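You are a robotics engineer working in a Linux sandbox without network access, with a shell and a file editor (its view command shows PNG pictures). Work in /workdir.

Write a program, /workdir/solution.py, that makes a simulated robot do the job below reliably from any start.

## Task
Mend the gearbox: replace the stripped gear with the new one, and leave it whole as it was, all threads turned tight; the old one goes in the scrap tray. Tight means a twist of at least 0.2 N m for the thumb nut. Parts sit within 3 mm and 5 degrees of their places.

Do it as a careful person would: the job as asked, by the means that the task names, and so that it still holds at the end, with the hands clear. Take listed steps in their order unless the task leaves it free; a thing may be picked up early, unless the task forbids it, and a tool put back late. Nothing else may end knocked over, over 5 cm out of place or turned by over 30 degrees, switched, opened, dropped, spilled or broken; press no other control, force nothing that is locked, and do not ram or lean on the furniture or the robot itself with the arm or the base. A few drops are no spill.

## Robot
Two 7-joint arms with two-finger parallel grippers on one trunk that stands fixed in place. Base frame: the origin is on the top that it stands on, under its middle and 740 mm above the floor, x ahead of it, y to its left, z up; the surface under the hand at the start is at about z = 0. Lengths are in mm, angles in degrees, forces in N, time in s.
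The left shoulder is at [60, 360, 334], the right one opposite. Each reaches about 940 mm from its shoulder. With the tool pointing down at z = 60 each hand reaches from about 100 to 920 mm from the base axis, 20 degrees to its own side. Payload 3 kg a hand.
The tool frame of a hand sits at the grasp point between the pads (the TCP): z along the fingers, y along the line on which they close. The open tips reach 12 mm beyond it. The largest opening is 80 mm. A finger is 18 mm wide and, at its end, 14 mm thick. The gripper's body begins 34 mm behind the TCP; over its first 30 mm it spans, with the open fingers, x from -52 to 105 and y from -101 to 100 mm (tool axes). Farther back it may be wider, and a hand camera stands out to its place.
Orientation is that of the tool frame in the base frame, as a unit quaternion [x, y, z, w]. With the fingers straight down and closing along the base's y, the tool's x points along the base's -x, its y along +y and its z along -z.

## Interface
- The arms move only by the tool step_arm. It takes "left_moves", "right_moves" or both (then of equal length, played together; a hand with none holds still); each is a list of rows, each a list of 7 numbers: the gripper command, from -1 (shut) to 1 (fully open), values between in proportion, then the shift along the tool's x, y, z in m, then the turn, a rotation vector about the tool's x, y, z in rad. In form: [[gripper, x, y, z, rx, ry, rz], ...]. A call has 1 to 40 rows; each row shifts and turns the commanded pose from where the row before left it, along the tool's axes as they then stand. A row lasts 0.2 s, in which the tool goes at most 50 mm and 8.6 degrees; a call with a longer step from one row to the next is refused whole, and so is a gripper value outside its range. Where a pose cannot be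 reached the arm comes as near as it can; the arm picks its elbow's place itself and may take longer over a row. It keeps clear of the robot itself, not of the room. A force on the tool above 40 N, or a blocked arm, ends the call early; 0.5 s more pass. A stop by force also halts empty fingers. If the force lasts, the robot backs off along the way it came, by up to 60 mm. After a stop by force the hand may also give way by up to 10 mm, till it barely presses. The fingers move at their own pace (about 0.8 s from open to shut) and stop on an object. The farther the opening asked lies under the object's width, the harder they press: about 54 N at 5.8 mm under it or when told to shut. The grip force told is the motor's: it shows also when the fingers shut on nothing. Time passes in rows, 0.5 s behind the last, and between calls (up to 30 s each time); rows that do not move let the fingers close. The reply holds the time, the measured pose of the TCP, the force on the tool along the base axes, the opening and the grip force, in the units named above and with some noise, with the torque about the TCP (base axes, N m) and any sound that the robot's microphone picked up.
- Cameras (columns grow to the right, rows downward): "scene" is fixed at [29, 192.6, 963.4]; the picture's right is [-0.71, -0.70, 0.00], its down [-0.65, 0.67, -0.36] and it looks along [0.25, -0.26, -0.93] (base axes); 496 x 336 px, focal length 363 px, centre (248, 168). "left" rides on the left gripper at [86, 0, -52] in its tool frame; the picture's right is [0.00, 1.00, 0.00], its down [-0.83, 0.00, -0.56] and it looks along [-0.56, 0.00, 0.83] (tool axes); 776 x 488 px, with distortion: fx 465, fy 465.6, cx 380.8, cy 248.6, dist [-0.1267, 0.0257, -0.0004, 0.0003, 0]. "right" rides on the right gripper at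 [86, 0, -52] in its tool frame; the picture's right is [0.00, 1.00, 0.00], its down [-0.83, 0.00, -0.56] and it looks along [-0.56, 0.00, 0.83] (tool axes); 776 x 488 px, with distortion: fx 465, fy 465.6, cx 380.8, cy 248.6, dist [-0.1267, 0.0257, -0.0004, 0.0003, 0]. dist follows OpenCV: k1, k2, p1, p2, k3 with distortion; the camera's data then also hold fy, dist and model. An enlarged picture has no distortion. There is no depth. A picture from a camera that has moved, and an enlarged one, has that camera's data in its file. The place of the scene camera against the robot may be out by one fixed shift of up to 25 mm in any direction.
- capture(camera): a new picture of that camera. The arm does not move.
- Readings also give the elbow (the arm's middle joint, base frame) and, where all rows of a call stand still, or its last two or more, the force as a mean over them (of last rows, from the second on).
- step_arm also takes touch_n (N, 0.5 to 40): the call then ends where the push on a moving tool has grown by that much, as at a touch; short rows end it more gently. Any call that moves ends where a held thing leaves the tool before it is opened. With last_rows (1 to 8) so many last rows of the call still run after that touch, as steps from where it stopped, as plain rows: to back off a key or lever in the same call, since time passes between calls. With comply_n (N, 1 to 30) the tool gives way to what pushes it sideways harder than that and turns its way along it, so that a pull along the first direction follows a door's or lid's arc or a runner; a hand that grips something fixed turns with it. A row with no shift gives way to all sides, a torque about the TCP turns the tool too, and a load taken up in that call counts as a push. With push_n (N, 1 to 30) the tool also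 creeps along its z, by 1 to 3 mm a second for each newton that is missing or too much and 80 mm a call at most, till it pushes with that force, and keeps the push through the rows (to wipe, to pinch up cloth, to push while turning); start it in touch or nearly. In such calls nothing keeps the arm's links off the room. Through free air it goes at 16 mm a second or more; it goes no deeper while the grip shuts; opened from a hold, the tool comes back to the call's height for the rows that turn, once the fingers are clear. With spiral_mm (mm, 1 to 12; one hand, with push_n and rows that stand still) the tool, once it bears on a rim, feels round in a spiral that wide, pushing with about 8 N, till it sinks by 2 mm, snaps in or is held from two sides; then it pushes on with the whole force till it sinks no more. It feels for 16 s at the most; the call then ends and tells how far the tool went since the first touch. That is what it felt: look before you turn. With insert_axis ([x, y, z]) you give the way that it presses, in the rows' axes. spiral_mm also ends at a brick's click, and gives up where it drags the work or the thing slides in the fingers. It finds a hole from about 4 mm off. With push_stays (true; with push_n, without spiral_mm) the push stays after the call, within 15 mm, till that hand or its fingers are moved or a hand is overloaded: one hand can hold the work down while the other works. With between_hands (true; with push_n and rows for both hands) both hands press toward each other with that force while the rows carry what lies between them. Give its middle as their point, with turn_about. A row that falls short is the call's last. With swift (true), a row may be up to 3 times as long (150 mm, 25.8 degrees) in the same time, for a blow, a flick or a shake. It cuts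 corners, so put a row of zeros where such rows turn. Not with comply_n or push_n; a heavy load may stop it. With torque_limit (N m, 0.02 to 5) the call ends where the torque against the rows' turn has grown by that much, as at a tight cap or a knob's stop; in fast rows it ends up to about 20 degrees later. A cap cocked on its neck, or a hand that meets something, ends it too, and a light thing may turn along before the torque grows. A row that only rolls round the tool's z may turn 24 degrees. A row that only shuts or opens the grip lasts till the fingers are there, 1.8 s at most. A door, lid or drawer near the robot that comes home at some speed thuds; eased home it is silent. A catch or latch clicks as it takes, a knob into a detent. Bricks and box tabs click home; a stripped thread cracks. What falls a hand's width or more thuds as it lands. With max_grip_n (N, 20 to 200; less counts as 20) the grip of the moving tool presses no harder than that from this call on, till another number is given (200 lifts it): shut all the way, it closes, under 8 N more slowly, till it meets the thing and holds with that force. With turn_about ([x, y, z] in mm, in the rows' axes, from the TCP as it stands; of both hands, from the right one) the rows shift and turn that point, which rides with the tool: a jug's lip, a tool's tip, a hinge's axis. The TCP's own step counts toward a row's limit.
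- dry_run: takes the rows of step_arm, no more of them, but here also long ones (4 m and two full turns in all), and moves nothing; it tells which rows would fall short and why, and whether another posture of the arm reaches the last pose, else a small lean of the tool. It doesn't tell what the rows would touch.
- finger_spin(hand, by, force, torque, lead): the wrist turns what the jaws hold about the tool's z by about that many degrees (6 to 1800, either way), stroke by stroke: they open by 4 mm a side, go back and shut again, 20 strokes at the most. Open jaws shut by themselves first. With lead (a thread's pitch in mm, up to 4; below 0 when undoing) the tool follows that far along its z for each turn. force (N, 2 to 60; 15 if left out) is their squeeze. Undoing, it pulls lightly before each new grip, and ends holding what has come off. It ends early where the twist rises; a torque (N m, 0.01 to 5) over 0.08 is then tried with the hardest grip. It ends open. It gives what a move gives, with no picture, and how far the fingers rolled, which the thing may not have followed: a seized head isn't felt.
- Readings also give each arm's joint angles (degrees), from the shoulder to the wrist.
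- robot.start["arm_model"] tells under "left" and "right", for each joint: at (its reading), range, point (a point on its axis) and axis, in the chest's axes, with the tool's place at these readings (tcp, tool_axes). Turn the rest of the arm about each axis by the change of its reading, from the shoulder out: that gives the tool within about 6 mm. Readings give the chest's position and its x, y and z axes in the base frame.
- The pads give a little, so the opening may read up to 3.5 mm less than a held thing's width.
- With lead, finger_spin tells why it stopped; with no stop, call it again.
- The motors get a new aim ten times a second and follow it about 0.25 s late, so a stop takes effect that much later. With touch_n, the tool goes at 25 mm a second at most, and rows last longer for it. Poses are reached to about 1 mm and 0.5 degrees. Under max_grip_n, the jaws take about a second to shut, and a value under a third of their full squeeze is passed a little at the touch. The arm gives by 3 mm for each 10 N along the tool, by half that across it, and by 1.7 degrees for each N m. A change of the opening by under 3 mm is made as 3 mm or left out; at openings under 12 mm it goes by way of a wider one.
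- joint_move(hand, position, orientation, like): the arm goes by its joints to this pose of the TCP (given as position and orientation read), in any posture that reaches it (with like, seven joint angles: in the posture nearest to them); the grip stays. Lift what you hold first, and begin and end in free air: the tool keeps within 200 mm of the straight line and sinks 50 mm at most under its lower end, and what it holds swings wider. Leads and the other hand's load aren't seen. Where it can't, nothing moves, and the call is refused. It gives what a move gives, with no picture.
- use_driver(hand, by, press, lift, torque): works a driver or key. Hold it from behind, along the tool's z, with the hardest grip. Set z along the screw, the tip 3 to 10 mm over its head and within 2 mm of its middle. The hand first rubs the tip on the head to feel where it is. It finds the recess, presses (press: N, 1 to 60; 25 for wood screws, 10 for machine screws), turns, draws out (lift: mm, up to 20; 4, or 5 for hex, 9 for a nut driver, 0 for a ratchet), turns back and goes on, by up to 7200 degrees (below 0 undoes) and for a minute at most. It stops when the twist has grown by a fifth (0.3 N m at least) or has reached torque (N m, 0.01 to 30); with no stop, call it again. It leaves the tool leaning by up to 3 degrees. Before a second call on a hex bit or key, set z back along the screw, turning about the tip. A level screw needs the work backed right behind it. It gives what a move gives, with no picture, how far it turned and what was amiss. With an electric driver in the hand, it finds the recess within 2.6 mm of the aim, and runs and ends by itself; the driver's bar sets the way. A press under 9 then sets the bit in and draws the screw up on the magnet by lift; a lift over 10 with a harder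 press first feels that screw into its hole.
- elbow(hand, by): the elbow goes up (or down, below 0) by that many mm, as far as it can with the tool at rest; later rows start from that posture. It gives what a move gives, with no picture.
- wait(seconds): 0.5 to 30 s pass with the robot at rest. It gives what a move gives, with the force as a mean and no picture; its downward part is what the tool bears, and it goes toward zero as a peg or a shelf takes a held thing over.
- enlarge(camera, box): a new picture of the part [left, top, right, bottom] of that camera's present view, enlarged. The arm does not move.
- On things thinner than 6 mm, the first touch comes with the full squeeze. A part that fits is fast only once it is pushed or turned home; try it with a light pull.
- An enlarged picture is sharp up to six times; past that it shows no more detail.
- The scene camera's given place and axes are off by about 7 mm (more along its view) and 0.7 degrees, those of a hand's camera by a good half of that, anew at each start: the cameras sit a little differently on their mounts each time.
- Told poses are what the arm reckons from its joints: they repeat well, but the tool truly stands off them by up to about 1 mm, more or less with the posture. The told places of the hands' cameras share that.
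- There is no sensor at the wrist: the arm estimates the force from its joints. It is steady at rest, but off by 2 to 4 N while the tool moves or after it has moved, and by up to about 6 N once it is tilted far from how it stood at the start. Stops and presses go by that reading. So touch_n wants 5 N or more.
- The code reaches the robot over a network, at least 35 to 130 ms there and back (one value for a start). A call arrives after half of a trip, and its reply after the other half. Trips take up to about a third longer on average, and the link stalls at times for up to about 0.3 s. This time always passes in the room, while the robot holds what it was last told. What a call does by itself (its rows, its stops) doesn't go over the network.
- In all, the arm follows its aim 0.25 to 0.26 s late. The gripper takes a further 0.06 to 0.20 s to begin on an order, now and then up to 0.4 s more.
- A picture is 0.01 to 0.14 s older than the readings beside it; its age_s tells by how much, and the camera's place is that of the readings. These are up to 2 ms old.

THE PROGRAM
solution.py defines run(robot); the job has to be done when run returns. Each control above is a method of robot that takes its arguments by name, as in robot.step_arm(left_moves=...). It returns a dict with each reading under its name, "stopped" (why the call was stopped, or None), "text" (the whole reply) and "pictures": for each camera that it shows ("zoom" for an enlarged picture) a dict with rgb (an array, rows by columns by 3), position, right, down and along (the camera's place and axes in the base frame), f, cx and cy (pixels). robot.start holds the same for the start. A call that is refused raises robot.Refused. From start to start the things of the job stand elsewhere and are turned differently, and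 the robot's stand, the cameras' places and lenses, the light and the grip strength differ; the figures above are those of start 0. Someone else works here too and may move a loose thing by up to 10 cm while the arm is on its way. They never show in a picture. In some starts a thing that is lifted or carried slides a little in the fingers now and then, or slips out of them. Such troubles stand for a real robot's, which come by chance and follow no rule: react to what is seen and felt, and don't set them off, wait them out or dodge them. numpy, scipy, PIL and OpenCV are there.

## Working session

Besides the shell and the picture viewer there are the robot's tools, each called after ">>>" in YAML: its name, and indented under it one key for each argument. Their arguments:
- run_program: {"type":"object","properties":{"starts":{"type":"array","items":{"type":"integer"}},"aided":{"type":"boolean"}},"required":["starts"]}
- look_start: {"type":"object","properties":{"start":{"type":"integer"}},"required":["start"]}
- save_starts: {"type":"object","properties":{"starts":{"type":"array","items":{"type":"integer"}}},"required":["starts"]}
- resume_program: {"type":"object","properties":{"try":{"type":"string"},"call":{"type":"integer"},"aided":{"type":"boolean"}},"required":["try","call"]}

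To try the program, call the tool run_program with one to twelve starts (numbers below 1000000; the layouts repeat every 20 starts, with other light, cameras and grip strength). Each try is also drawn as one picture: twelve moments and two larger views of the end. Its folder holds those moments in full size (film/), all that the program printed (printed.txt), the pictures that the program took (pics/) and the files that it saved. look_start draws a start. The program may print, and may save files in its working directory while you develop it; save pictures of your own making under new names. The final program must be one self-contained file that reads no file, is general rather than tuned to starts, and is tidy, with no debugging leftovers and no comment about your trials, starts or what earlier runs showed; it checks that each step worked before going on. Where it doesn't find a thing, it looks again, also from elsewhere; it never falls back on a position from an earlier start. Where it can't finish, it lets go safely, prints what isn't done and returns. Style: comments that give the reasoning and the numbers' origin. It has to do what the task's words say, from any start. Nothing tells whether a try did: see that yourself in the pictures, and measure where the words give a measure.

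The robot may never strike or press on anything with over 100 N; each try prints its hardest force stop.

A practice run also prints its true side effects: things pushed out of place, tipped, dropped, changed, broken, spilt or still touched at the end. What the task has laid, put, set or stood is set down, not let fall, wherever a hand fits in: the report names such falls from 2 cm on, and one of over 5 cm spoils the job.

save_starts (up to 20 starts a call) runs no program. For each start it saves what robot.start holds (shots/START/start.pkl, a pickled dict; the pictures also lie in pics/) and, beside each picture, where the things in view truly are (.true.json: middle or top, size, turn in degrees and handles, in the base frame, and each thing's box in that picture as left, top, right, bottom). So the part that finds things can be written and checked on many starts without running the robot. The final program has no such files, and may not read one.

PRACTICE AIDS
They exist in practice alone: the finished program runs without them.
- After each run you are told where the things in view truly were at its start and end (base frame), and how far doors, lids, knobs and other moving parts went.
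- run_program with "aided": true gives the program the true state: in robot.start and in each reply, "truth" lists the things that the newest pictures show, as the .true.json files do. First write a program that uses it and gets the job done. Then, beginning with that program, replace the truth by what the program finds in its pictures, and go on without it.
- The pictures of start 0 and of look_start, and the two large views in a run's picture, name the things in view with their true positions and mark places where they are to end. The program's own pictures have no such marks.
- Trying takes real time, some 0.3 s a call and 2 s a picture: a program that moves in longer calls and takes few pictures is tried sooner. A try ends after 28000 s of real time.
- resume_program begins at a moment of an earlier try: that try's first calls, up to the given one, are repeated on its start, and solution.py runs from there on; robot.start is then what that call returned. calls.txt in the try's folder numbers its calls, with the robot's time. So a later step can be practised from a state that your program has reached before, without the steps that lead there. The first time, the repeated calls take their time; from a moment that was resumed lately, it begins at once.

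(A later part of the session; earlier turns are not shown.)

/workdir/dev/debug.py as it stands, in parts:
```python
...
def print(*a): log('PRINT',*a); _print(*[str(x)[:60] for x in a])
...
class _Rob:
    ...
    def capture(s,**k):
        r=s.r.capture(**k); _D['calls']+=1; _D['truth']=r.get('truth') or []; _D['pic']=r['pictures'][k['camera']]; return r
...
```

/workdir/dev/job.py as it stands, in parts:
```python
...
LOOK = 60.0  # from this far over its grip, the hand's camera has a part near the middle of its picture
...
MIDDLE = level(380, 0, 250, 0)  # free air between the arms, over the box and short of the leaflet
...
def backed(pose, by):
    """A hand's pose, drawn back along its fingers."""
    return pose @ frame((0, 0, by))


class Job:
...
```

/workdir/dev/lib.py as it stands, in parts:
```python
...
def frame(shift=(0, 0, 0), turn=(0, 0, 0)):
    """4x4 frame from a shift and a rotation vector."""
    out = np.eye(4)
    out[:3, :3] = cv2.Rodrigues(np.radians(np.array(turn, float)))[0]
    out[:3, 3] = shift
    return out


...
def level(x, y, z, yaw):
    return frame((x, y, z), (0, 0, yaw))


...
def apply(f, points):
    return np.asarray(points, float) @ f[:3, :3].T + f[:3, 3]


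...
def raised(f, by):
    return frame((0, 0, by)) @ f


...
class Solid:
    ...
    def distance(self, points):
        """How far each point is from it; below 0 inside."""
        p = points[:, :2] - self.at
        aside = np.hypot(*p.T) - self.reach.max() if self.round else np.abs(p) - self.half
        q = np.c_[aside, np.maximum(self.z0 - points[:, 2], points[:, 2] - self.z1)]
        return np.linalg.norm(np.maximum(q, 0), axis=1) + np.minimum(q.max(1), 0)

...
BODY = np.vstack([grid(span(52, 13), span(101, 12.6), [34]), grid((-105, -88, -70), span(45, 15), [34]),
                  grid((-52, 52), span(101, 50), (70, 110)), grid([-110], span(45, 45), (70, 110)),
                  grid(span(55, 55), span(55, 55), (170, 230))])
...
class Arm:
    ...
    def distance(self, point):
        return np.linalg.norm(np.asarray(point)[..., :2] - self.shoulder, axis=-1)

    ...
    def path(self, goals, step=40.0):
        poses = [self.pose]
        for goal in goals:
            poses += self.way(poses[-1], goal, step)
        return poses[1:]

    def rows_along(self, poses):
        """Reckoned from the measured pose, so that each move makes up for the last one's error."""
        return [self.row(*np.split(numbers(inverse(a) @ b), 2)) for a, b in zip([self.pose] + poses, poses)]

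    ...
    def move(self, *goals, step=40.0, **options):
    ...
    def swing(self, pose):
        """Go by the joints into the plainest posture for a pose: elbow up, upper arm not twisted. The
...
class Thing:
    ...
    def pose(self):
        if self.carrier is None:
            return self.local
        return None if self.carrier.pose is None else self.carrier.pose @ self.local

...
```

```bash
cd /workdir/dev; sed -n 345,690p job.py
```

```text
                idle.swing(idle.gate)
            idle.move(idle.perch)
            self.arm.swing(MIDDLE)
        self.check()

    # ------------------------------------------------------------ setting a part down

    def free_spot(self, part, arms):
        """The hand's pose at the nearest bare spot of the table where part and hand have room. A part
        held askew stands as upright as the hand's room over the table allows; one that is held on edge
        or beyond is left so, for it can be taken in a better way once it lies in the open."""
        bench = self.bench
        for share in np.linspace(0, 1, 21) if tilt(part.local) < RIGHTABLE else [1]:
            hand = part.resting(frame(turn=-share * lean(inverse(part.local)))) @ inverse(part.local)
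            if apply(hand, BODY)[:, 2].min() > 8 and tilt(hand) < 40:
                break
        places = grid(np.arange(140, 500, 14), span(330, 14), [0])
        yaws = range(0, 360, 15 if part is bench.cover else 30)
        poses = np.concatenate([shifted(level(0, 0, 0, yaw), places) for yaw in yaws])
        room = bench.clearance(apply_each(poses, part.footprint), [bench.table])
        reach = np.min([self.reach(arm, poses[:, None, :3, 3]) for arm in arms], axis=0)
        worth = (np.minimum(room, 30) + 0.1 * np.minimum(reach, 0) + 0.5 * np.minimum(reach + SPARE - 20, 0)
                 + 0.06 * np.minimum(poses[:, 0, 3] - 230, 0)  # if shifted toward the stands, it is still in reach
                 - 0.03 * np.linalg.norm(poses[:, :2, 3] - part.place[:2], axis=1))
        good = np.argsort(-worth)[:2000]
        return poses[good[np.argmax(worth[good] + 1.5 * self.ease(poses[good] @ hand, part.opening))]] @ hand

    def feel_down(self, goal):
        """Lower the hand to a little under the goal, or until it bears; returns its height over the goal.
        A stop short of the goal is tried again with more force, as it may have been the estimate's error."""
        for force in (TOUCH_N, TOUCH_N + 3):
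            touched = self.feel(raised(goal, -3), 2, force)
            height = self.arm.pose[2, 3] - goal[2, 3]
            if not touched or height < 1.5:
                break
        return height

    def let_go(self, part):
        part.put(part.pose)
        self.arm.grip(min(self.arm.width + 10, 80))

    def set_down(self, part, goal):
        """Set the held part down, the hand ending at the goal, and see how it lies. It is felt for from
        15 mm up: that far it can have slid down the pads and still be held."""
        self.travel(raised(goal, 36))
        self.shift(raised(goal, 15), 11)
        height = self.feel_down(goal)
        self.let_go(part)
        part.put(raised(part.pose, -height))
        self.shift(backed(self.arm.pose, LOOK), 20)
        self.look_at(part)

    def lay_down(self, part, arms):
        self.bench.see_held(self.arm.look(), part)
        self.set_down(part, self.free_spot(part, arms))

    def set_aside(self, part):
        self.fetch(part)
        self.lay_down(part, [self.arm])

    def scrap(self, part):
        """The gear comes in just over the tray's rim; after a miss higher, where more of the tray shows."""
        bench = self.bench

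        def in_tray():
            poses = [level(*bench.tray.place[:2], TRAY_FLOOR, yaw) @ inverse(part.local) for yaw in range(0, 360, 15)]
            return poses[np.argmax(self.ease(poses, part.opening))]

        self.fetch(part, bench.tray.place)
        self.travel(raised(in_tray(), 42 + 45 * min(self.misses, 2)))
        view = self.arm.look()
        bench.see_held(view, part)
        if not bench.see_tray(view):
            self.lost(bench.tray)
        self.set_down(part, in_tray())
        if not bench.in_tray(part):
            raise Trouble(f'the {part.name} is not in the tray')

    # ------------------------------------------------------------ putting parts on their pins

    def phase_for(self, part):
        """How a part must be turned in the box. Wheels of m and n teeth, turned by a and b, mesh where
        m a + n b = 180 (mod 360); the double gear's big wheel is turned half a tooth from its pinion."""
        bench = self.bench
        red, new, green = (heading(inverse(bench.box.pose) @ p.pose) for p in (bench.red, bench.new, bench.green))
        if part is bench.new:  # of the two turns that suit the red gear, the one that lets the blue one in
            return min((-0.6 * red, -0.6 * red + 18), key=lambda a: abs(wrap(10 * a - 14 * green)))
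        if part is bench.blue:
            return (180 - 14 * green - wrap(10 * new - 14 * green) / 2) / 22
        return 0.0

    def carrying(self, part, motion):
        """The hand's pose that moves the held part so, in the part's own frame."""
        return part.pose @ motion @ inverse(part.local)

    def aim(self, part, rest):
        """Bring the held part just over its pin by sight; returns the hand's pose with the part at rest."""
        bench, arm = self.bench, self.arm

        def hand_at(z, turn):
            return bench.box.pose @ level(part.along, 0, z, self.phase_for(part) + turn) @ inverse(part.local)

        turns = np.arange(0, 359, part.pitch or 10)
        turn = turns[np.argmax(self.ease_at_box([hand_at(rest, t) for t in turns], part.opening))]
        self.travel(hand_at(part.tip + 12, turn))
        for _ in range(3):
            bench.see_held(self.look_at_box(), part)
            turn = min(turns, key=lambda t: apart(arm.pose, hand_at(part.tip + 12, t)))
            if apart(arm.pose, hand_at(part.tip + 12, turn)) < 3:
                break
            self.shift(hand_at(part.tip + 12, turn))
        self.shift(hand_at(part.tip + 3, turn), 4)
        self.shift(hand_at(part.tip + 2, turn))
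        return hand_at(rest, turn)

    def sway(self, part):
        """Let the cover bear on the studs, 2 mm of the arm's give making about 6 N, and sway it so that
        each end in turn passes over all places within 3 mm: a hole drops on its stud as it passes."""
        t = np.linspace(0, 2 * np.pi, 38)
        sways = [level(0.7 * np.sin(5 * a), 1.2 * np.sin(3 * a), -1, 1.6 * np.sin(2 * a)) for a in t]
        self.check(self.arm.move(*[self.carrying(part, sway) for sway in sways]))

    def slide_on(self, part):
        """Lower the held part down its pin by feel; returns how far over its rest it stopped."""
        bench, arm = self.bench, self.arm
        rest = NUT_LOOSE if part in bench.nuts else part.seat
        goal = self.aim(part, rest)
        height = self.feel_down(goal)
        if part is bench.cover:
            for _ in range(2):
                if height > 2:
                    self.sway(part)
                    height = self.feel_down(goal)
        elif height > part.tip - rest - 2.5:  # it stands on the pin's tip
            arm.play([arm.row()] * 2, push_n=6, spiral_mm=3, insert_axis=(-(arm.pose @ FLIP)[2, :3]).tolist())
            self.check()
            height = arm.pose[2, 3] - goal[2, 3]
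        for angle in (4, -8, 11, -15):  # tooth on tooth: try to either side
            if 1.5 < height < 11 and len(part.phases) > 1:
                self.shift(raised(arm.pose, 2))
                self.shift(self.carrying(part, level(0, 0, 0, angle)))
                height = self.feel_down(raised(arm.pose, goal[2, 3] - arm.pose[2, 3]))
        return height

    def put_on(self, part):
        """Put a part on its pin. If it will not go down, lay it aside: the next try grips it afresh."""
        bench = self.bench
        self.fetch(part, apply(bench.box.pose, (part.along, 0, 0)))
        height = self.slide_on(part)
        if height > (3.5 if part in bench.nuts else 2):  # a nut may ride up to a turn higher on its thread's start
            self.feel(raised(self.arm.pose, part.tip + 5 - part.pose[2, 3]), 4, 12)
            self.lay_down(part, [self.arm])
            raise Trouble(f'the {part.name} stopped {height:.0f} mm over its place')
        if part is bench.new:  # turn it, and the red gear with it, till the blue one can mesh on both sides
            new, green = (heading(inverse(bench.box.pose) @ p.pose) for p in (part, bench.green))
            self.shift(self.carrying(part, level(0, 0, 0, wrap(14 * green - 10 * new) / 10)))
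        self.let_go(part)
        bench.pin(part, NUT_LOOSE if part in bench.nuts else part.seat, heading(inverse(bench.box.pose) @ part.pose))
        self.shift(backed(self.arm.pose, LOOK), 20)

    def seated(self, part):
        return part.carrier is self.bench.box and part.local[2, 3] <= part.seat

    def refit(self, part):
        """Put a gear or the cover in its place, and see that it sits there."""
        if self.seated(part):
            self.come_over(part)
        else:
            self.put_on(part)
            self.look_at(part)
        if not self.seated(part):
            raise Trouble(f'the {part.name} does not sit down')

    # ------------------------------------------------------------ the thumb nuts

    def on_nut(self, nut, yaw):
        return level(*(nut.pose @ nut.grip)[:3, 3], yaw)

    def stroke_range(self, nut):
        """The lowest and highest yaw between which the hand can turn freely on a nut: 240 degrees at most."""
        yaws = self.arm.easy_yaw(nut.place) + span(120, 10)
        room = self.bench.clearance(apply_each([self.on_nut(nut, yaw) for yaw in yaws], BODY))
        pairs = [(a, b) for a in range(len(yaws)) for b in range(a + 4, len(yaws))]
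        a, b = max(pairs, key=lambda p: (min(room[p[0]:p[1] + 1].min(), 6), p[1] - p[0]))
        return yaws[a], yaws[b]

    def stroke(self, nut, yaw, angle, force):
        """Open, go to this yaw, shut and turn the nut, following its thread.
        Near its shoulder the arm is folded, and holds its place only if the hand rolls more slowly."""
        arm = self.arm
        easy, fast = arm.easy_yaw(nut.place), 22 if arm.distance(nut.place) > NEAR + 10 else 14
        arm.opening = nut.opening
        self.check(arm.play([arm.row()] + arm.rows_rolling(yaw - easy - wrap(heading(arm.pose) - easy), fast)))
        rows = arm.rows_along(arm.path([self.on_nut(nut, yaw)]))
        rise = np.clip(nut.local[2, 3] + angle / 360, NUT_SEAT, NUT_LOOSE) - nut.local[2, 3]
        arm.opening = 0
        self.check(arm.play(rows + [arm.row()] + arm.rows_rolling(angle, fast, rise), max_grip_n=force))
        if not nut.width - 3 < arm.width < nut.width + 2:
            raise Trouble('the fingers missed the thumb nut')
        nut.local = raised(nut.local, rise)

    def spin(self, nut, turns, force=SPIN_N):
        """Turn a nut by at least so many turns (over 0 undoes it); the pads slip by some 4 per cent.
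        A stroke may nudge the box by half a millimetre, so the hand is set anew after a dozen."""
        low, high = self.stroke_range(nut)
        count = int(abs(turns) * 360 / 0.96 / (high - low)) + 1
        angle = turns * 360 / 0.96 / count
        for done in range(count):
            if done and done % 12 == 0:
                self.settle_on(nut)
            self.stroke(nut, (low + high - angle) / 2, angle, force)

    def unscrew(self, nut):
        """Break the nut loose with a firm grip, then spin it off its thread with most of a turn to spare.
        Returns the hand's pose on it."""
        self.spin(nut, 0.2, HARDEST_N)
        self.spin(nut, max(NUT_LOOSE - nut.local[2, 3], 0) + 0.9)
        return self.on_nut(nut, heading(self.arm.pose))

    def wring(self, nut):
        """One slow, firm stroke; returns the twist that the nut took. On a seated nut the twist swings as
        the pads ride over the knurl, once in 40 degrees, so it is read every 5 and the top two count."""
        arm, twists = self.arm, []
        self.stroke(nut, np.mean(self.stroke_range(nut)) + 22, -5, FIRM_N)
        for _ in range(8):
            twists.append(arm.twist)
            self.check(arm.play(arm.rows_rolling(-5, 6)))
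        twists.append(arm.twist)
        arm.grip(nut.opening)
        idle = arm.twist
        arm.play([arm.row()] * 2)
        return np.mean(sorted(twists)[-2:]) - (idle + arm.twist) / 2

    def settle_on(self, nut):
        """Bring the open fingers round a nut on its stud, by a fresh look."""
        self.back_off()
        self.reach_down(self.come_over(nut)[0])

    def screw_on(self, nut):
        """Spin the nut down, then wring it until two strokes have met the twist that is asked."""
        if nut.carrier is not self.bench.box:
            self.put_on(nut)
        self.use(self.arm_for(nut.place))
        self.settle_on(nut)
        self.spin(nut, NUT_SEAT - min(nut.local[2, 3], NUT_LOOSE) - 0.3)
        self.settle_on(nut)
        twists = [self.wring(nut), self.wring(nut)]
        while sorted(twists)[-2] < TIGHT and len(twists) < 12:  # a turn and a half
            twists.append(self.wring(nut))
        twist = sorted(twists)[-2]
        self.shift(raised(self.arm.pose, LOOK), 20)
        self.look_at(nut)
        if twist < TIGHT or not self.seated(nut):
            raise Trouble('the thumb nut is not tight yet')
        print(f'A thumb nut is tight: it took {twist:.2f} N m or more twice.')

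    # ------------------------------------------------------------ the whole

    def inspect(self):
        """A last look from high up at the tray, and from closer at every part of the box."""
        bench = self.bench
        self.locate(bench.tray)
        if not (bench.see_loose(self.arm.look(), bench.old) and bench.in_tray(bench.old)):
            self.scrap(bench.old)
        poses = [raised(bench.box.pose, 200) @ level(0, 0, 0, yaw) for yaw in range(0, 360, 10)]
        self.travel(poses[np.argmax(self.ease_at_box(poses, self.arm.opening))])
        view = self.look_at_box()
        for part in bench.parts:
            if part is not bench.old and not (bench.see_fitted(view, part) and self.seated(part)):
                raise Trouble(f'the {part.name} is not seen in its place')

    def leave(self):
        """Set down whatever is still held, and take the hand away."""
        if self.load():
            self.lay_down(self.load(), [self.arm])
        self.straighten()
        self.retire(self.arm)

    def back_off(self):
        """Open empty fingers a little, rise clear of the things, and point straight down. Where the other
        arm is in the way of that, rise toward the middle."""
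        arm = self.arm
        if not self.load() and arm.opening == 0:
            arm.grip(min(max(arm.width + 10, 27), 80))
        if arm.pose[2, 3] < 140:
            clear = backed(arm.pose, 0 if self.load() else 20)
            high = raised(clear, max(140 - clear[2, 3], 0))
            upright = level(*high[:3, 3], heading(high))
            try:
                stop = arm.move(clear, high, upright, step=10)
            except Trouble:
                stop = arm.move(level(*30 * unit((MIDDLE - upright)[:2, 3]), 0, 0) @ upright, step=10)
            self.check(stop)

    def attempt(self, step, *parts, tries=12):
        """Do a step, beginning it again after each trouble; says whether it was done."""
        for self.misses in range(tries):
            try:
                if self.misses:
                    self.back_off()
                if abs(self.arm.joints[2]) > 75 and self.bench.box.pose is not None:  # the upper arm's twist
                    self.straighten()
                step(*parts)
                return True
            except Trouble as trouble:
                print(trouble)
        return False

    def steps(self):
        """The steps in their order, each with what it is called. Of the nuts, the one comes first that
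        the arm at work reaches better."""
        bench = self.bench

        def nuts():
            return sorted(bench.nuts, key=lambda nut: -self.reach(self.arm, [apply(bench.box.pose, (nut.along, 0, 0))]))

        yield 'clearing the view', self.make_room
        yield 'finding the things', self.survey
        for part in (*nuts(), bench.cover, bench.blue):  # the blue gear overlaps the stripped one
            yield f'taking off the {part.name}', self.set_aside, part
        yield 'scrapping the stripped gear', self.scrap, bench.old
        for part in (bench.new, bench.blue, bench.cover):
            yield f'putting on the {part.name}', self.refit, part
        for nut in nuts():
            yield 'screwing on a thumb nut', self.screw_on, nut
        yield 'the last check', self.inspect


def run(robot):
    job = Job(robot)
    for name, *step in job.steps():
        if not job.attempt(*step):
            print(f'Not done: {name}, and all that comes after it.')
            break
    else:
        print('The gearbox is mended, and the stripped gear lies in the scrap tray.')
    if not job.attempt(job.leave, tries=4):
        print('Not done: taking the hand away.')
```

```bash
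cd /workdir; cat runs/045_start217/printed.txt | tail -40; ls runs/045_start217; sed -n 150,260p runs/045_start217/calls.txt | cut -c1-170
```

```text
the new gear has moved
the left hand cannot get there
the left hand cannot get there
the left hand cannot get there
the right hand cannot get there
the right hand cannot get there
the right hand cannot get there
the left hand cannot get there
the right hand cannot get there
the right hand cannot get there
the right hand cannot get there
the left hand cannot get there
Not done: putting on the new gear, and all that comes after it.
calls.txt
film
film.png
pics
printed.txt
solution.py
150 381.3 s step_arm
151 381.3 s capture
152 386.2 s step_arm
153 386.3 s capture
154 388.2 s step_arm
155 389.1 s step_arm
156 391.8 s step_arm
157 392.8 s step_arm
158 394.2 s step_arm
159 394.2 s capture
160 403.9 s step_arm
161 404.8 s joint_move
162 406.8 s joint_move
163 408.8 s step_arm
164 410.8 s step_arm
165 412.8 s joint_move
166 417.4 s step_arm
167 417.5 s capture
168 436.3 s step_arm
169 439.1 s step_arm
170 441.4 s step_arm
171 443.1 s step_arm
172 445.1 s step_arm
173 451.1 s step_arm
174 451.2 s capture
175 472.4 s step_arm
176 472.5 s capture
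177 493.8 s step_arm
178 495.7 s step_arm
179 501.8 s step_arm
180 505.1 s joint_move
181 507.0 s joint_move
182 509.0 s step_arm
183 510.9 s step_arm
184 512.9 s joint_move
185 518.8 s step_arm
186 520.0 s step_arm
187 521.0 s step_arm
188 522.5 s step_arm
189 523.5 s step_arm
190 528.7 s step_arm
191 531.6 s joint_move
192 534.0 s step_arm
193 534.1 s capture
194 551.3 s step_arm
195 552.1 s joint_move
196 554.1 s joint_move
197 556.1 s step_arm
198 558.1 s step_arm
199 560.1 s joint_move
200 566.7 s step_arm
201 566.7 s capture
202 572.6 s step_arm
203 573.3 s step_arm
204 576.3 s step_arm
205 583.0 s step_arm
206 586.2 s joint_move
207 588.2 s joint_move
208 590.3 s step_arm
209 592.3 s step_arm
210 594.2 s joint_move
211 599.7 s step_arm
212 601.4 s step_arm
213 602.2 s step_arm
214 603.6 s step_arm
215 608.3 s step_arm
216 611.3 s joint_move
217 613.7 s step_arm
218 613.7 s capture
219 631.5 s step_arm
220 631.6 s capture
221 648.4 s step_arm
222 649.3 s joint_move
223 651.4 s joint_move
224 653.4 s step_arm
225 655.3 s step_arm
226 657.4 s joint_move
227 663.2 s step_arm
228 663.2 s capture
229 668.8 s step_arm
230 670.4 s step_arm
231 676.7 s step_arm
232 678.1 s joint_move
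233 680.2 s joint_move
234 682.1 s step_arm
```

```bash
cd /workdir/dev; cat > x3.py <<'EOF'

def run(robot):
    pics={s: robot.capture(camera=s)['pictures'][s] for s in ('left','right')}
    robot.start['pictures']=pics
    job=Job(robot); L,R=job.arms; b=job.bench
    out=open('x.txt','w')
    def P(*a): print(*a,file=out,flush=True)
    P('joints',L.joints,R.joints, L.pose[:3,3], R.pose[:3,3])
    def dry(arm,poses):
        r=robot.dry_run(**{arm.side+'_moves':arm.rows_along(poses)})
        return r
    for arm in (L,R):
        arm.move(arm.gate); arm.swing(MIDDLE); arm.opening=27
        first=True
        for yaw in range(0,360,30):
            for tip in (0,-18,18):
                g=level(185,-323,25.5,yaw)@frame(turn=(0,tip,0))@frame((0,0,7.5))
                poses=arm.path([raised(backed(g,LOOK),60)],49)
                if len(poses)>36: poses=poses[::-1][::2][::-1]
                poses=poses+[backed(g,LOOK),backed(g,30),g]
                try: r=dry(arm,poses)
                except robot.Refused as e: P(arm.side,yaw,tip,'REF',e); continue
                if first: P({k:v for k,v in r.items() if k!='pictures'}); first=False
                P(arm.side,yaw,tip,len(poses),'stand',b.stands.distance(apply(g,BODY)).min().round(),'|',r['text'].replace('\n',' ')[:520])
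        arm.swing(arm.gate); arm.move(arm.perch)
EOF
cat core.py arm.py see.py job.py > lib.py; cat lib.py x3.py > ../solution.py; python -m py_compile ../solution.py; grep -n "stands" -A3 see.py | head -40
```

```text
132:    """Its handle stands a little off the middle; that and its holes tell its ends apart. Held by the
133-    handle's ends, the pads square it up."""
134-    solids = [block(232, 30, 0, 5, edges='tb', step=3, flat=True), block(21.7, 11.9, 5, 19, (-2.4, 0), step=1.2),
135-              *(ring(3.45, 5, (u, 0)) for u in STUDS + SHAFTS)]
--
156:        stands = [block(190, 190, 0, 900, (25, y), '') for y in (-360, 360)] + [block(100, 100, 0, 900, edges='')]
157:        self.stands = Thing("robot's stands", [], stands, np.eye(4))
158-
159-        double = [(20, 0, 8, 9), (10, 8, 19)]
160-        self.red = gear('red gear', ANY, [(12, 0, 8)], 30, 0, 29)
--
167:        self.things = [self.box, self.tray, self.board, self.leaflet, self.table, self.stands, *self.parts]
168-        for part in self.parts:
169-            if part is not self.new:
170-                self.pin(part, part.seat, 0)
--
328:        else:  # the leaflet, an A3 sheet that stands on its long edge and leans back by 27 degrees
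329-            poses, spread = candidates(60, 2, frame(turn=(0, -63, 0)) @ frame((148.5, 0, 0))), (10, 10, 2, 1, 1, 3)
330-        fit = best_fit(view, group, poses, spread)
331-        if fit.share >= SEEN:
--
346:        return places[self.stands.distance(places[:, None]) > 0]
347-
348-    def lying_places(self, part):
349:        """A part may lie on the table, or on any wide top that stands on it."""
350-        places = [self.table_places(FINE)]
351-        for thing in (self.box, self.tray, self.board, *self.on(self.box)):
352-            if thing is not part and thing.pose is not None:
```

>>> resume_program:
  try: "045_start217"
  call: 234
  aided: true

```text
start 217: the program ran to its end; ended at 703 s after 82 calls; force stops 0; side effects: none; picture: runs/047_start217/film.png
truly, at the start (base frame, mm): gearbox base middle [388.0, -55.0, 39.0], turned -89.0 degrees; red gear middle [387.0, 8.0, 44.0], turned -89.0 degrees; new gear middle [276.0, -301.0, 22.0], turned -124.0 degrees; blue gear middle [388.0, -72.0, 49.0], turned -89.0 degrees; green gear middle [389.0, -117.0, 49.0], turned -89.0 degrees; clear cover middle [388.0, -55.0, 70.0], turned -89.0 degrees; thumb nut middle [387.0, 47.0, 72.0], turned -89.0 degrees; thumb nut middle [389.0, -157.0, 72.0], turned -89.0 degrees; stripped gear middle [391.0, -31.0, 44.0], turned -89.0 degrees; scrap top [296.0, 242.0, 4.0], turned -80.0 degrees; gearbox leaflet middle [583.0, -43.0, 133.0], turned -88.0 degrees; gear board middle [324.0, -244.0, 12.0], turned -95.0 degrees; scrap tray middle [296.0, 242.0, 14.0], turned -80.0 degrees
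truly, at the end (base frame, mm): gearbox base middle [388.0, -54.0, 39.0], turned -89.0 degrees; red gear middle [387.0, 9.0, 44.0], turned -89.0 degrees; new gear middle [185.0, -323.0, 15.0], turned -142.0 degrees; blue gear middle [181.0, -85.0, 10.0], turned -69.0 degrees; green gear middle [389.0, -116.0, 49.0], turned -89.0 degrees; clear cover middle [238.0, -29.0, 10.0], turned -60.0 degrees; thumb nut middle [252.0, 86.0, 7.0], turned -119.0 degrees; thumb nut middle [238.0, -155.0, 7.0], turned -145.0 degrees; stripped gear middle [295.0, 243.0, 19.0], turned 15.0 degrees; scrap top [296.0, 242.0, 4.0], turned -80.0 degrees
```

```bash
cd /workdir; cp dev/final_v1.py solution.py; cut -c1-330 runs/047_start217/x.txt
```

```text
joints [2.6, -47.2, 0.5, 115.7, 0.4, 111.3, 3.1] [2.5, -47.3, 0.8, 115.8, 0.2, 111.3, 3.5] [299.8 344.2 620. ] [ 299.  -343.5  619.4]
{'stopped': None, 'text': 'left hand would fall short: row 8, 9, 10, 11 (row 8: the arm would meet the other arm; short by 37.0 mm and 0.0 degrees; no clear posture reaches the last pose from here)', 'left hand would fall short': 'row 8, 9, 10, 11 (row 8: the arm would meet the other arm; short by 37.0 mm and 0.0 degrees; no cle
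left 0 0 11 stand -45.0 | left hand would fall short: row 8, 9, 10, 11 (row 8: the arm would meet the other arm; short by 37.0 mm and 0.0 degrees; no clear posture reaches the last pose from here)
left 0 -18 12 stand -76.0 | left hand would fall short: row 8, 9, 10, 11, 12 (row 8: the arm would meet the other arm; short by 35.0 mm and 2.0 degrees; no clear posture reaches the last pose from here)
left 0 18 11 stand -22.0 | left hand would fall short: row 10, 11 (row 10: the arm would meet the other arm; short by 30.0 mm and 0.0 degrees; no clear posture reaches the last pose from here)
left 30 0 11 stand -53.0 | left hand would fall short: row 7, 8, 9, 10, 11 (row 7: the arm would meet the other arm; short by 12.0 mm and 1.0 degrees; no clear posture reaches the last pose from here)
left 30 -18 12 stand -80.0 | left hand would fall short: row 7, 8, 9, 10, 11, 12 (row 7: the arm would meet the other arm; short by 16.0 mm and 1.0 degrees; no clear posture reaches the last pose from here)
left 30 18 11 stand -33.0 | left hand would fall short: row 10, 11 (row 10: the arm would meet the other arm; short by 31.0 mm and 0.0 degrees; no clear posture reaches the last pose from here)
left 60 0 24 stand -48.0 | left hand would fall short: row 21, 22, 23, 24 (row 21: the arm would meet the other arm; short by 5.0 mm and 4.0 degrees; no clear posture reaches the last pose from here)
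left 60 -18 24 stand -64.0 | left hand would fall short: row 18, 19, 20, 21, 22, 23, 24 (row 18: the arm would meet the other arm; short by 19.0 mm and 14.0 degrees; no clear posture reaches the last pose from here)
left 60 18 24 stand -39.0 | left hand would fall short: row 23, 24 (row 23: the arm would meet the robot's body; short by 15.0 mm and 0.0 degrees; no clear posture reaches the last pose from here; it does with the tool turned by [-8.0, 28.0, -7.0] degrees about the base axes)
left 90 0 22 stand -36.0 | left hand would fall short: row 18, 19, 20, 21, 22 (row 18: the arm would meet the other arm; short by 21.0 mm and 14.0 degrees; no clear posture reaches the last pose from here)
left 90 -18 22 stand -36.0 | left hand would fall short: row 17, 18, 19, 20, 21, 22 (row 17: the arm would meet the other arm; short by 17.0 mm and 11.0 degrees; no clear posture reaches the last pose from here)
left 90 18 22 stand -36.0 | left hand would fall short: row 19, 20, 21, 22 (row 19: the arm would meet the other arm; short by 12.0 mm and 9.0 degrees; no clear posture reaches the last pose from here)
left 120 0 36 stand -48.0 | left hand would fall short: row 30, 31, 32, 33, 34, 35, 36 (row 30: the arm would meet the other arm; short by 5.0 mm and 3.0 degrees; no clear posture reaches the last pose from here)
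left 120 -18 36 stand -41.0 | left hand would fall short: row 32, 33, 34, 35, 36 (row 32: the arm would meet the other arm; short by 5.0 mm and 3.0 degrees; no clear posture reaches the last pose from here)
left 120 18 36 stand -49.0 | left hand would fall short: row 31, 32, 33, 34, 35, 36 (row 31: the arm would meet the other arm; short by 13.0 mm and 8.0 degrees; no clear posture reaches the last pose from here)
left 150 0 32 stand -30.0 | left hand would fall short: row 29, 30, 31, 32 (row 29: the arm would meet the other arm; short by 13.0 mm and 7.0 degrees; no clear posture reaches the last pose from here)
left 150 -18 32 stand -17.0 | left hand would fall short: row 31, 32 (row 31: the arm would meet the robot's body; short by 10.0 mm and 0.0 degrees; no clear posture reaches the last pose from here; it does with the tool turned by [-3.0, 14.0, 3.0] degrees about the base axes)
left 150 18 32 stand -59.0 | left hand would fall short: row 25, 26, 27, 28, 29, 30, 31, 32 (row 25: the arm would meet the other arm; short by 3.0 mm and 2.0 degrees; no clear posture reaches the last pose from here)
left 180 0 28 stand 10.0 | left hand would fall short: row 25, 26, 27, 28 (row 25: the arm would meet the other arm; short by 15.0 mm and 7.0 degrees; no clear posture reaches the last pose from here; it does with the tool turned by [0.0, 30.0, 0.0] degrees about the base axes)
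left 180 -18 28 stand 28.0 | left hand would fall short: row 28 (row 28: the arm would meet the robot's body; short by 32.0 mm and 0.0 degrees; no clear posture reaches the last pose from here; it does with the tool turned by [-10.0, 11.0, 3.0] degrees about the base axes)
left 180 18 28 stand -61.0 | left hand would fall short: row 21, 22, 23, 24, 25, 26, 27, 28 (row 21: the arm would meet the other arm; short by 16.0 mm and 7.0 degrees; no clear posture reaches the last pose from here)
left 210 0 24 stand -18.0 | left hand would fall short: row 21, 22, 23, 24 (row 21: the arm would meet the other arm; short by 19.0 mm and 7.0 degrees; no clear posture reaches the last pose from here; it does with the tool turned by [-15.0, 26.0, 0.0] degrees about the base axes)
left 210 -18 24 stand -5.0 | left hand would fall short: row 23, 24 (row 23: the arm would meet the robot's body; short by 4.0 mm and 0.0 degrees; no clear posture reaches the last pose from here; it does with the tool turned by [-8.0, 13.0, 0.0] degrees about the base axes)
left 210 18 24 stand -71.0 | left hand would fall short: row 17, 18, 19, 20, 21, 22, 23, 24 (row 17: the arm would meet the other arm; short by 10.0 mm and 4.0 degrees; no clear posture reaches the last pose from here)
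left 240 0 20 stand -48.0 | left hand would fall short: row 17, 18, 19, 20 (row 17: the arm would meet the other arm; short by 23.0 mm and 7.0 degrees; no clear posture reaches the last pose from here)
left 240 -18 20 stand -39.0 | left hand would fall short: row 19, 20 (row 19: the arm would meet the robot's body; short by 14.0 mm and 0.0 degrees; no clear posture reaches the last pose from here; it does with the tool turned by [14.0, 25.0, -9.0] degrees about the base axes)
left 240 18 20 stand -64.0 | left hand would fall short: row 14, 15, 16, 17, 18, 19, 20 (row 14: the arm would meet the other arm; short by 24.0 mm and 7.0 degrees; no clear posture reaches the last pose from here)
left 270 0 16 stand -36.0 | left hand would fall short: row 12, 13, 14, 15, 16 (row 12: the arm would meet the other arm; short by 10.0 mm and 2.0 degrees; no clear posture reaches the last pose from here)
left 270 -18 16 stand -36.0 | left hand would fall short: row 13, 14, 15, 16 (row 13: the arm would meet the other arm; short by 6.0 mm and 1.0 degrees; no clear posture reaches the last pose from here)
left 270 18 16 stand -36.0 | left hand would fall short: row 11, 12, 13, 14, 15, 16 (row 11: the arm would meet the other arm; short by 10.0 mm and 2.0 degrees; no clear posture reaches the last pose from here)
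left 300 0 12 stand -48.0 | left hand would fall short: row 9, 10, 11, 12 (row 9: the arm would meet the other arm; short by 42.0 mm and 6.0 degrees; no clear posture reaches the last pose from here)
left 300 -18 12 stand -49.0 | left hand would fall short: row 9, 10, 11, 12 (row 9: the arm would meet the other arm; short by 41.0 mm and 7.0 degrees; no clear posture reaches the last pose from here)
left 300 18 12 stand -41.0 | left hand would fall short: row 9, 10, 11, 12 (row 9: the arm would meet the other arm; short by 33.0 mm and 5.0 degrees; no clear posture reaches the last pose from here)
left 330 0 11 stand -44.0 | left hand would fall short: row 8, 9, 10, 11 (row 8: the arm would meet the other arm; short by 24.0 mm and 2.0 degrees; no clear posture reaches the last pose from here)
left 330 -18 11 stand -59.0 | left hand would fall short: row 7, 8, 9, 10, 11 (row 7: the arm would meet the other arm; short by 9.0 mm and 1.0 degrees; no clear posture reaches the last pose from here)
left 330 18 11 stand -33.0 | left hand would fall short: row 10, 11 (row 10: the arm would meet the robot's body; short by 13.0 mm and 0.0 degrees; no clear posture reaches the last pose from here; it does with the tool turned by [-25.0, 14.0, 9.0] degrees about the base axes)
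{'stopped': None, 'text': 'right hand would fall short: row 6, 7, 8, 9, 10, 11 (row 6: joint 2, 4 at its end (1 is at the shoulder); short by 44.0 mm and 0.0 degrees; no clear posture reaches the last pose from here)', 'right hand would fall short': 'row 6, 7, 8, 9, 10, 11 (row 6: joint 2, 4 at its end (1 is at the shoulder); sh
right 0 0 11 stand -45.0 | right hand would fall short: row 6, 7, 8, 9, 10, 11 (row 6: joint 2, 4 at its end (1 is at the shoulder); short by 44.0 mm and 0.0 degrees; no clear posture reaches the last pose from here)
right 0 -18 12 stand -76.0 | right hand would fall short: row 5, 6, 7, 8, 9, 10, 11, 12 (row 5: joint 2, 4 at its end (1 is at the shoulder); short by 7.0 mm and 0.0 degrees; no clear posture reaches the last pose from here)
right 0 18 11 stand -22.0 | right hand would fall short: row 7, 8, 9, 10, 11 (row 7: the arm would meet the robot's body; short by 21.0 mm and 1.0 degrees; no clear posture reaches the last pose from here)
right 30 0 11 stand -53.0 | right hand would fall short: row 6, 7, 8, 9, 10, 11 (row 6: joint 2, 4 at its end (1 is at the shoulder); short by 44.0 mm and 3.0 degrees; no clear posture reaches the last pose from here)
right 30 -18 12 stand -80.0 | right hand would fall short: row 5, 6, 7, 8, 9, 10, 11, 12 (row 5: joint 4 at its end (1 is at the shoulder); short by 19.0 mm and 2.0 degrees; no clear posture reaches the last pose from here)
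right 30 18 11 stand -33.0 | right hand would fall short: row 7, 8, 9, 10, 11 (row 7: joint 2, 4 at its end (1 is at the shoulder); short by 8.0 mm and 1.0 degrees; no clear posture reaches the last pose from here)
right 60 0 12 stand -48.0 | right hand would fall short: row 6, 7, 8, 9, 10, 11, 12 (row 6: joint 2, 4 at its end (1 is at the shoulder); short by 11.0 mm and 2.0 degrees; no clear posture reaches the last pose from here)
right 60 -18 12 stand -64.0 | right hand would fall short: row 5, 6, 7, 8, 9, 10, 11, 12 (row 5: joint 4 at its end (1 is at the shoulder); short by 19.0 mm and 3.0 degrees; no clear posture reaches the last pose from here)
right 60 18 12 stand -39.0 | right hand would fall short: row 8, 9, 10, 11, 12 (row 8: the arm would meet the robot's body; short by 41.0 mm and 7.0 degrees; no clear posture reaches the last pose from here; it does with the tool turned by [-26.0, 15.0, 0.0] degrees about the base axes)
right 90 0 16 stand -36.0 | right hand would fall short: row 9, 10, 11, 12, 13, 14, 15, 16 (row 9: joint 2, 4 at its end (1 is at the shoulder); short by 21.0 mm and 5.0 degrees; no clear posture reaches the last pose from here)
right 90 -18 16 stand -36.0 | right hand would fall short: row 8, 9, 10, 11, 12, 13, 14, 15, 16 (row 8: joint 2, 4 at its end (1 is at the shoulder); short by 23.0 mm and 5.0 degrees; no clear posture reaches the last pose from here)
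right 90 18 16 stand -36.0 | right hand would fall short: row 10, 11, 12, 13, 14, 15, 16 (row 10: the arm would meet the robot's body; short by 19.0 mm and 5.0 degrees; no clear posture reaches the last pose from here)
right 120 0 20 stand -48.0 | right hand would fall short: row 11, 12, 13, 14, 15, 16, 17, 18, 19, 20 (row 11: the arm would meet the robot's body; short by 19.0 mm and 6.0 degrees; no clear posture reaches the last pose from here)
right 120 -18 20 stand -41.0 | right hand would fall short: row 11, 12, 13, 14, 15, 16, 17, 18, 19, 20 (row 11: joint 4 at its end (1 is at the shoulder); short by 7.0 mm and 2.0 degrees; no clear posture reaches the last pose from here)
right 120 18 20 stand -49.0 | right hand would fall short: row 12, 13, 14, 15, 16, 17, 18, 19, 20 (row 12: the arm would meet the robot's body; short by 25.0 mm and 8.0 degrees; no clear posture reaches the last pose from here)
right 150 0 24 stand -30.0 | right hand would fall short: row 14, 15, 16, 17, 18, 19, 20, 21, 22, 23, 24 (row 14: joint 2, 4 at its end (1 is at the shoulder); short by 11.0 mm and 4.0 degrees; no clear posture reaches the last pose from here)
right 150 -18 24 stand -17.0 | right hand would fall short: row 16, 17, 18, 19, 20, 21, 22, 23, 24 (row 16: the arm would meet the robot's body; short by 12.0 mm and 4.0 degrees; no clear posture reaches the last pose from here; it does with the tool turned by [-3.0, 14.0, 3.0] degrees about the base axes)
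right 150 18 24 stand -59.0 | right hand would fall short: row 13, 14, 15, 16, 17, 18, 19, 20, 21, 22, 23, 24 (row 13: joint 2, 4 at its end (1 is at the shoulder); short by 11.0 mm and 4.0 degrees; no clear posture reaches the last pose from here)
right 180 0 28 stand 10.0 | right hand would fall short: row 17, 18, 19, 20, 21, 22, 23, 24, 25, 26, 27, 28 (row 17: joint 2, 4 at its end (1 is at the shoulder); short by 17.0 mm and 7.0 degrees; no clear posture reaches the last pose from here; it does with the tool turned by [0.0, 30.0, 0.0] degrees about the base axes)
right 180 -18 28 stand 28.0 | right hand would fall short: row 21, 22, 23, 24, 25, 26, 27, 28 (row 21: the arm would meet the robot's body; short by 7.0 mm and 3.0 degrees; no clear posture reaches the last pose from here; it does with the tool turned by [-10.0, 11.0, 3.0] degrees about the base axes)
right 180 18 28 stand -61.0 | right hand would fall short: row 14, 15, 16, 17, 18, 19, 20, 21, 22, 23, 24, 25, 26, 27, 28 (row 14: joint 2, 4 at its end (1 is at the shoulder); short by 9.0 mm and 4.0 degrees; no clear posture reaches the last pose from here)
right 210 0 32 stand -18.0 | right hand would fall short: row 19, 20, 21, 22, 23, 24, 25, 26, 27, 28, 29, 30, 31, 32 (row 19: joint 2, 4 at its end (1 is at the shoulder); short by 7.0 mm and 3.0 degrees; no clear posture reaches the last pose from here; it does with the tool turned by [-15.0, 26.0, 0.0] degrees about the base a
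right 210 -18 32 stand -5.0 | right hand would fall short: row 26, 27, 28, 29, 30, 31, 32 (row 26: joint 2, 4 at its end (1 is at the shoulder); short by 15.0 mm and 7.0 degrees; no clear posture reaches the last pose from here; it does with the tool turned by [-7.0, 13.0, 0.0] degrees about the base axes)
right 210 18 32 stand -71.0 | right hand would fall short: row 16, 17, 18, 19, 20, 21, 22, 23, 24, 25, 26, 27, 28, 29, 30, 31, 32 (row 16: joint 2, 4 at its end (1 is at the shoulder); short by 15.0 mm and 7.0 degrees; no clear posture reaches the last pose from here)
right 240 0 36 stand -48.0 | right hand would fall short: row 22, 23, 24, 25, 26, 27, 28, 29, 30, 31, 32, 33, 34, 35, 36 (row 22: joint 2, 4 at its end (1 is at the shoulder); short by 11.0 mm and 6.0 degrees; no clear posture reaches the last pose from here)
right 240 -18 36 stand -39.0 | right hand would fall short: row 28, 29, 30, 31, 32, 33, 34, 35, 36 (row 28: joint 4, 7 at its end (1 is at the shoulder); short by 14.0 mm and 8.0 degrees; no clear posture reaches the last pose from here; it does with the tool turned by [-4.0, 14.0, -3.0] degrees about the base axes)
right 240 18 20 stand -64.0 | right hand would fall short: row 9, 10, 11, 12, 13, 14, 15, 16, 17, 18, 19, 20 (row 9: joint 4 at its end (1 is at the shoulder); short by 8.0 mm and 2.0 degrees; no clear posture reaches the last pose from here)
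right 270 0 16 stand -36.0 | right hand would fall short: row 9, 10, 11, 12, 13, 14, 15, 16 (row 9: joint 2, 4 at its end (1 is at the shoulder); short by 21.0 mm and 5.0 degrees; no clear posture reaches the last pose from here)
right 270 -18 16 stand -36.0 | right hand would fall short: row 10, 11, 12, 13, 14, 15, 16 (row 10: joint 2, 4 at its end (1 is at the shoulder); short by 8.0 mm and 2.0 degrees; no clear posture reaches the last pose from here)
right 270 18 16 stand -36.0 | right hand would fall short: row 8, 9, 10, 11, 12, 13, 14, 15, 16 (row 8: joint 2, 4 at its end (1 is at the shoulder); short by 23.0 mm and 5.0 degrees; no clear posture reaches the last pose from here)
right 300 0 12 stand -48.0 | right hand would fall short: row 6, 7, 8, 9, 10, 11, 12 (row 6: joint 2, 4 at its end (1 is at the shoulder); short by 12.0 mm and 2.0 degrees; no clear posture reaches the last pose from here)
right 300 -18 12 stand -49.0 | right hand would fall short: row 7, 8, 9, 10, 11, 12 (row 7: joint 2, 4 at its end (1 is at the shoulder); short by 43.0 mm and 7.0 degrees; no clear posture reaches the last pose from here)
right 300 18 12 stand -41.0 | right hand would fall short: row 6, 7, 8, 9, 10, 11, 12 (row 6: joint 2, 4 at its end (1 is at the shoulder); short by 12.0 mm and 2.0 degrees; no clear posture reaches the last pose from here)
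right 330 0 11 stand -44.0 | right hand would fall short: row 6, 7, 8, 9, 10, 11 (row 6: joint 2, 4 at its end (1 is at the shoulder); short by 44.0 mm and 3.0 degrees; no clear posture reaches the last pose from here)
right 330 -18 11 stand -59.0 | right hand would fall short: row 5, 6, 7, 8, 9, 10, 11 (row 5: joint 2, 4 at its end (1 is at the shoulder); short by 14.0 mm and 1.0 degrees; no clear posture reaches the last pose from here)
right 330 18 11 stand -33.0 | right hand would fall short: row 6, 7, 8, 9, 10, 11 (row 6: the arm would meet the robot's body; short by 8.0 mm and 1.0 degrees; no clear posture reaches the last pose from here; it does with the tool turned by [-7.0, 28.0, 7.0] degrees about the base axes)
```

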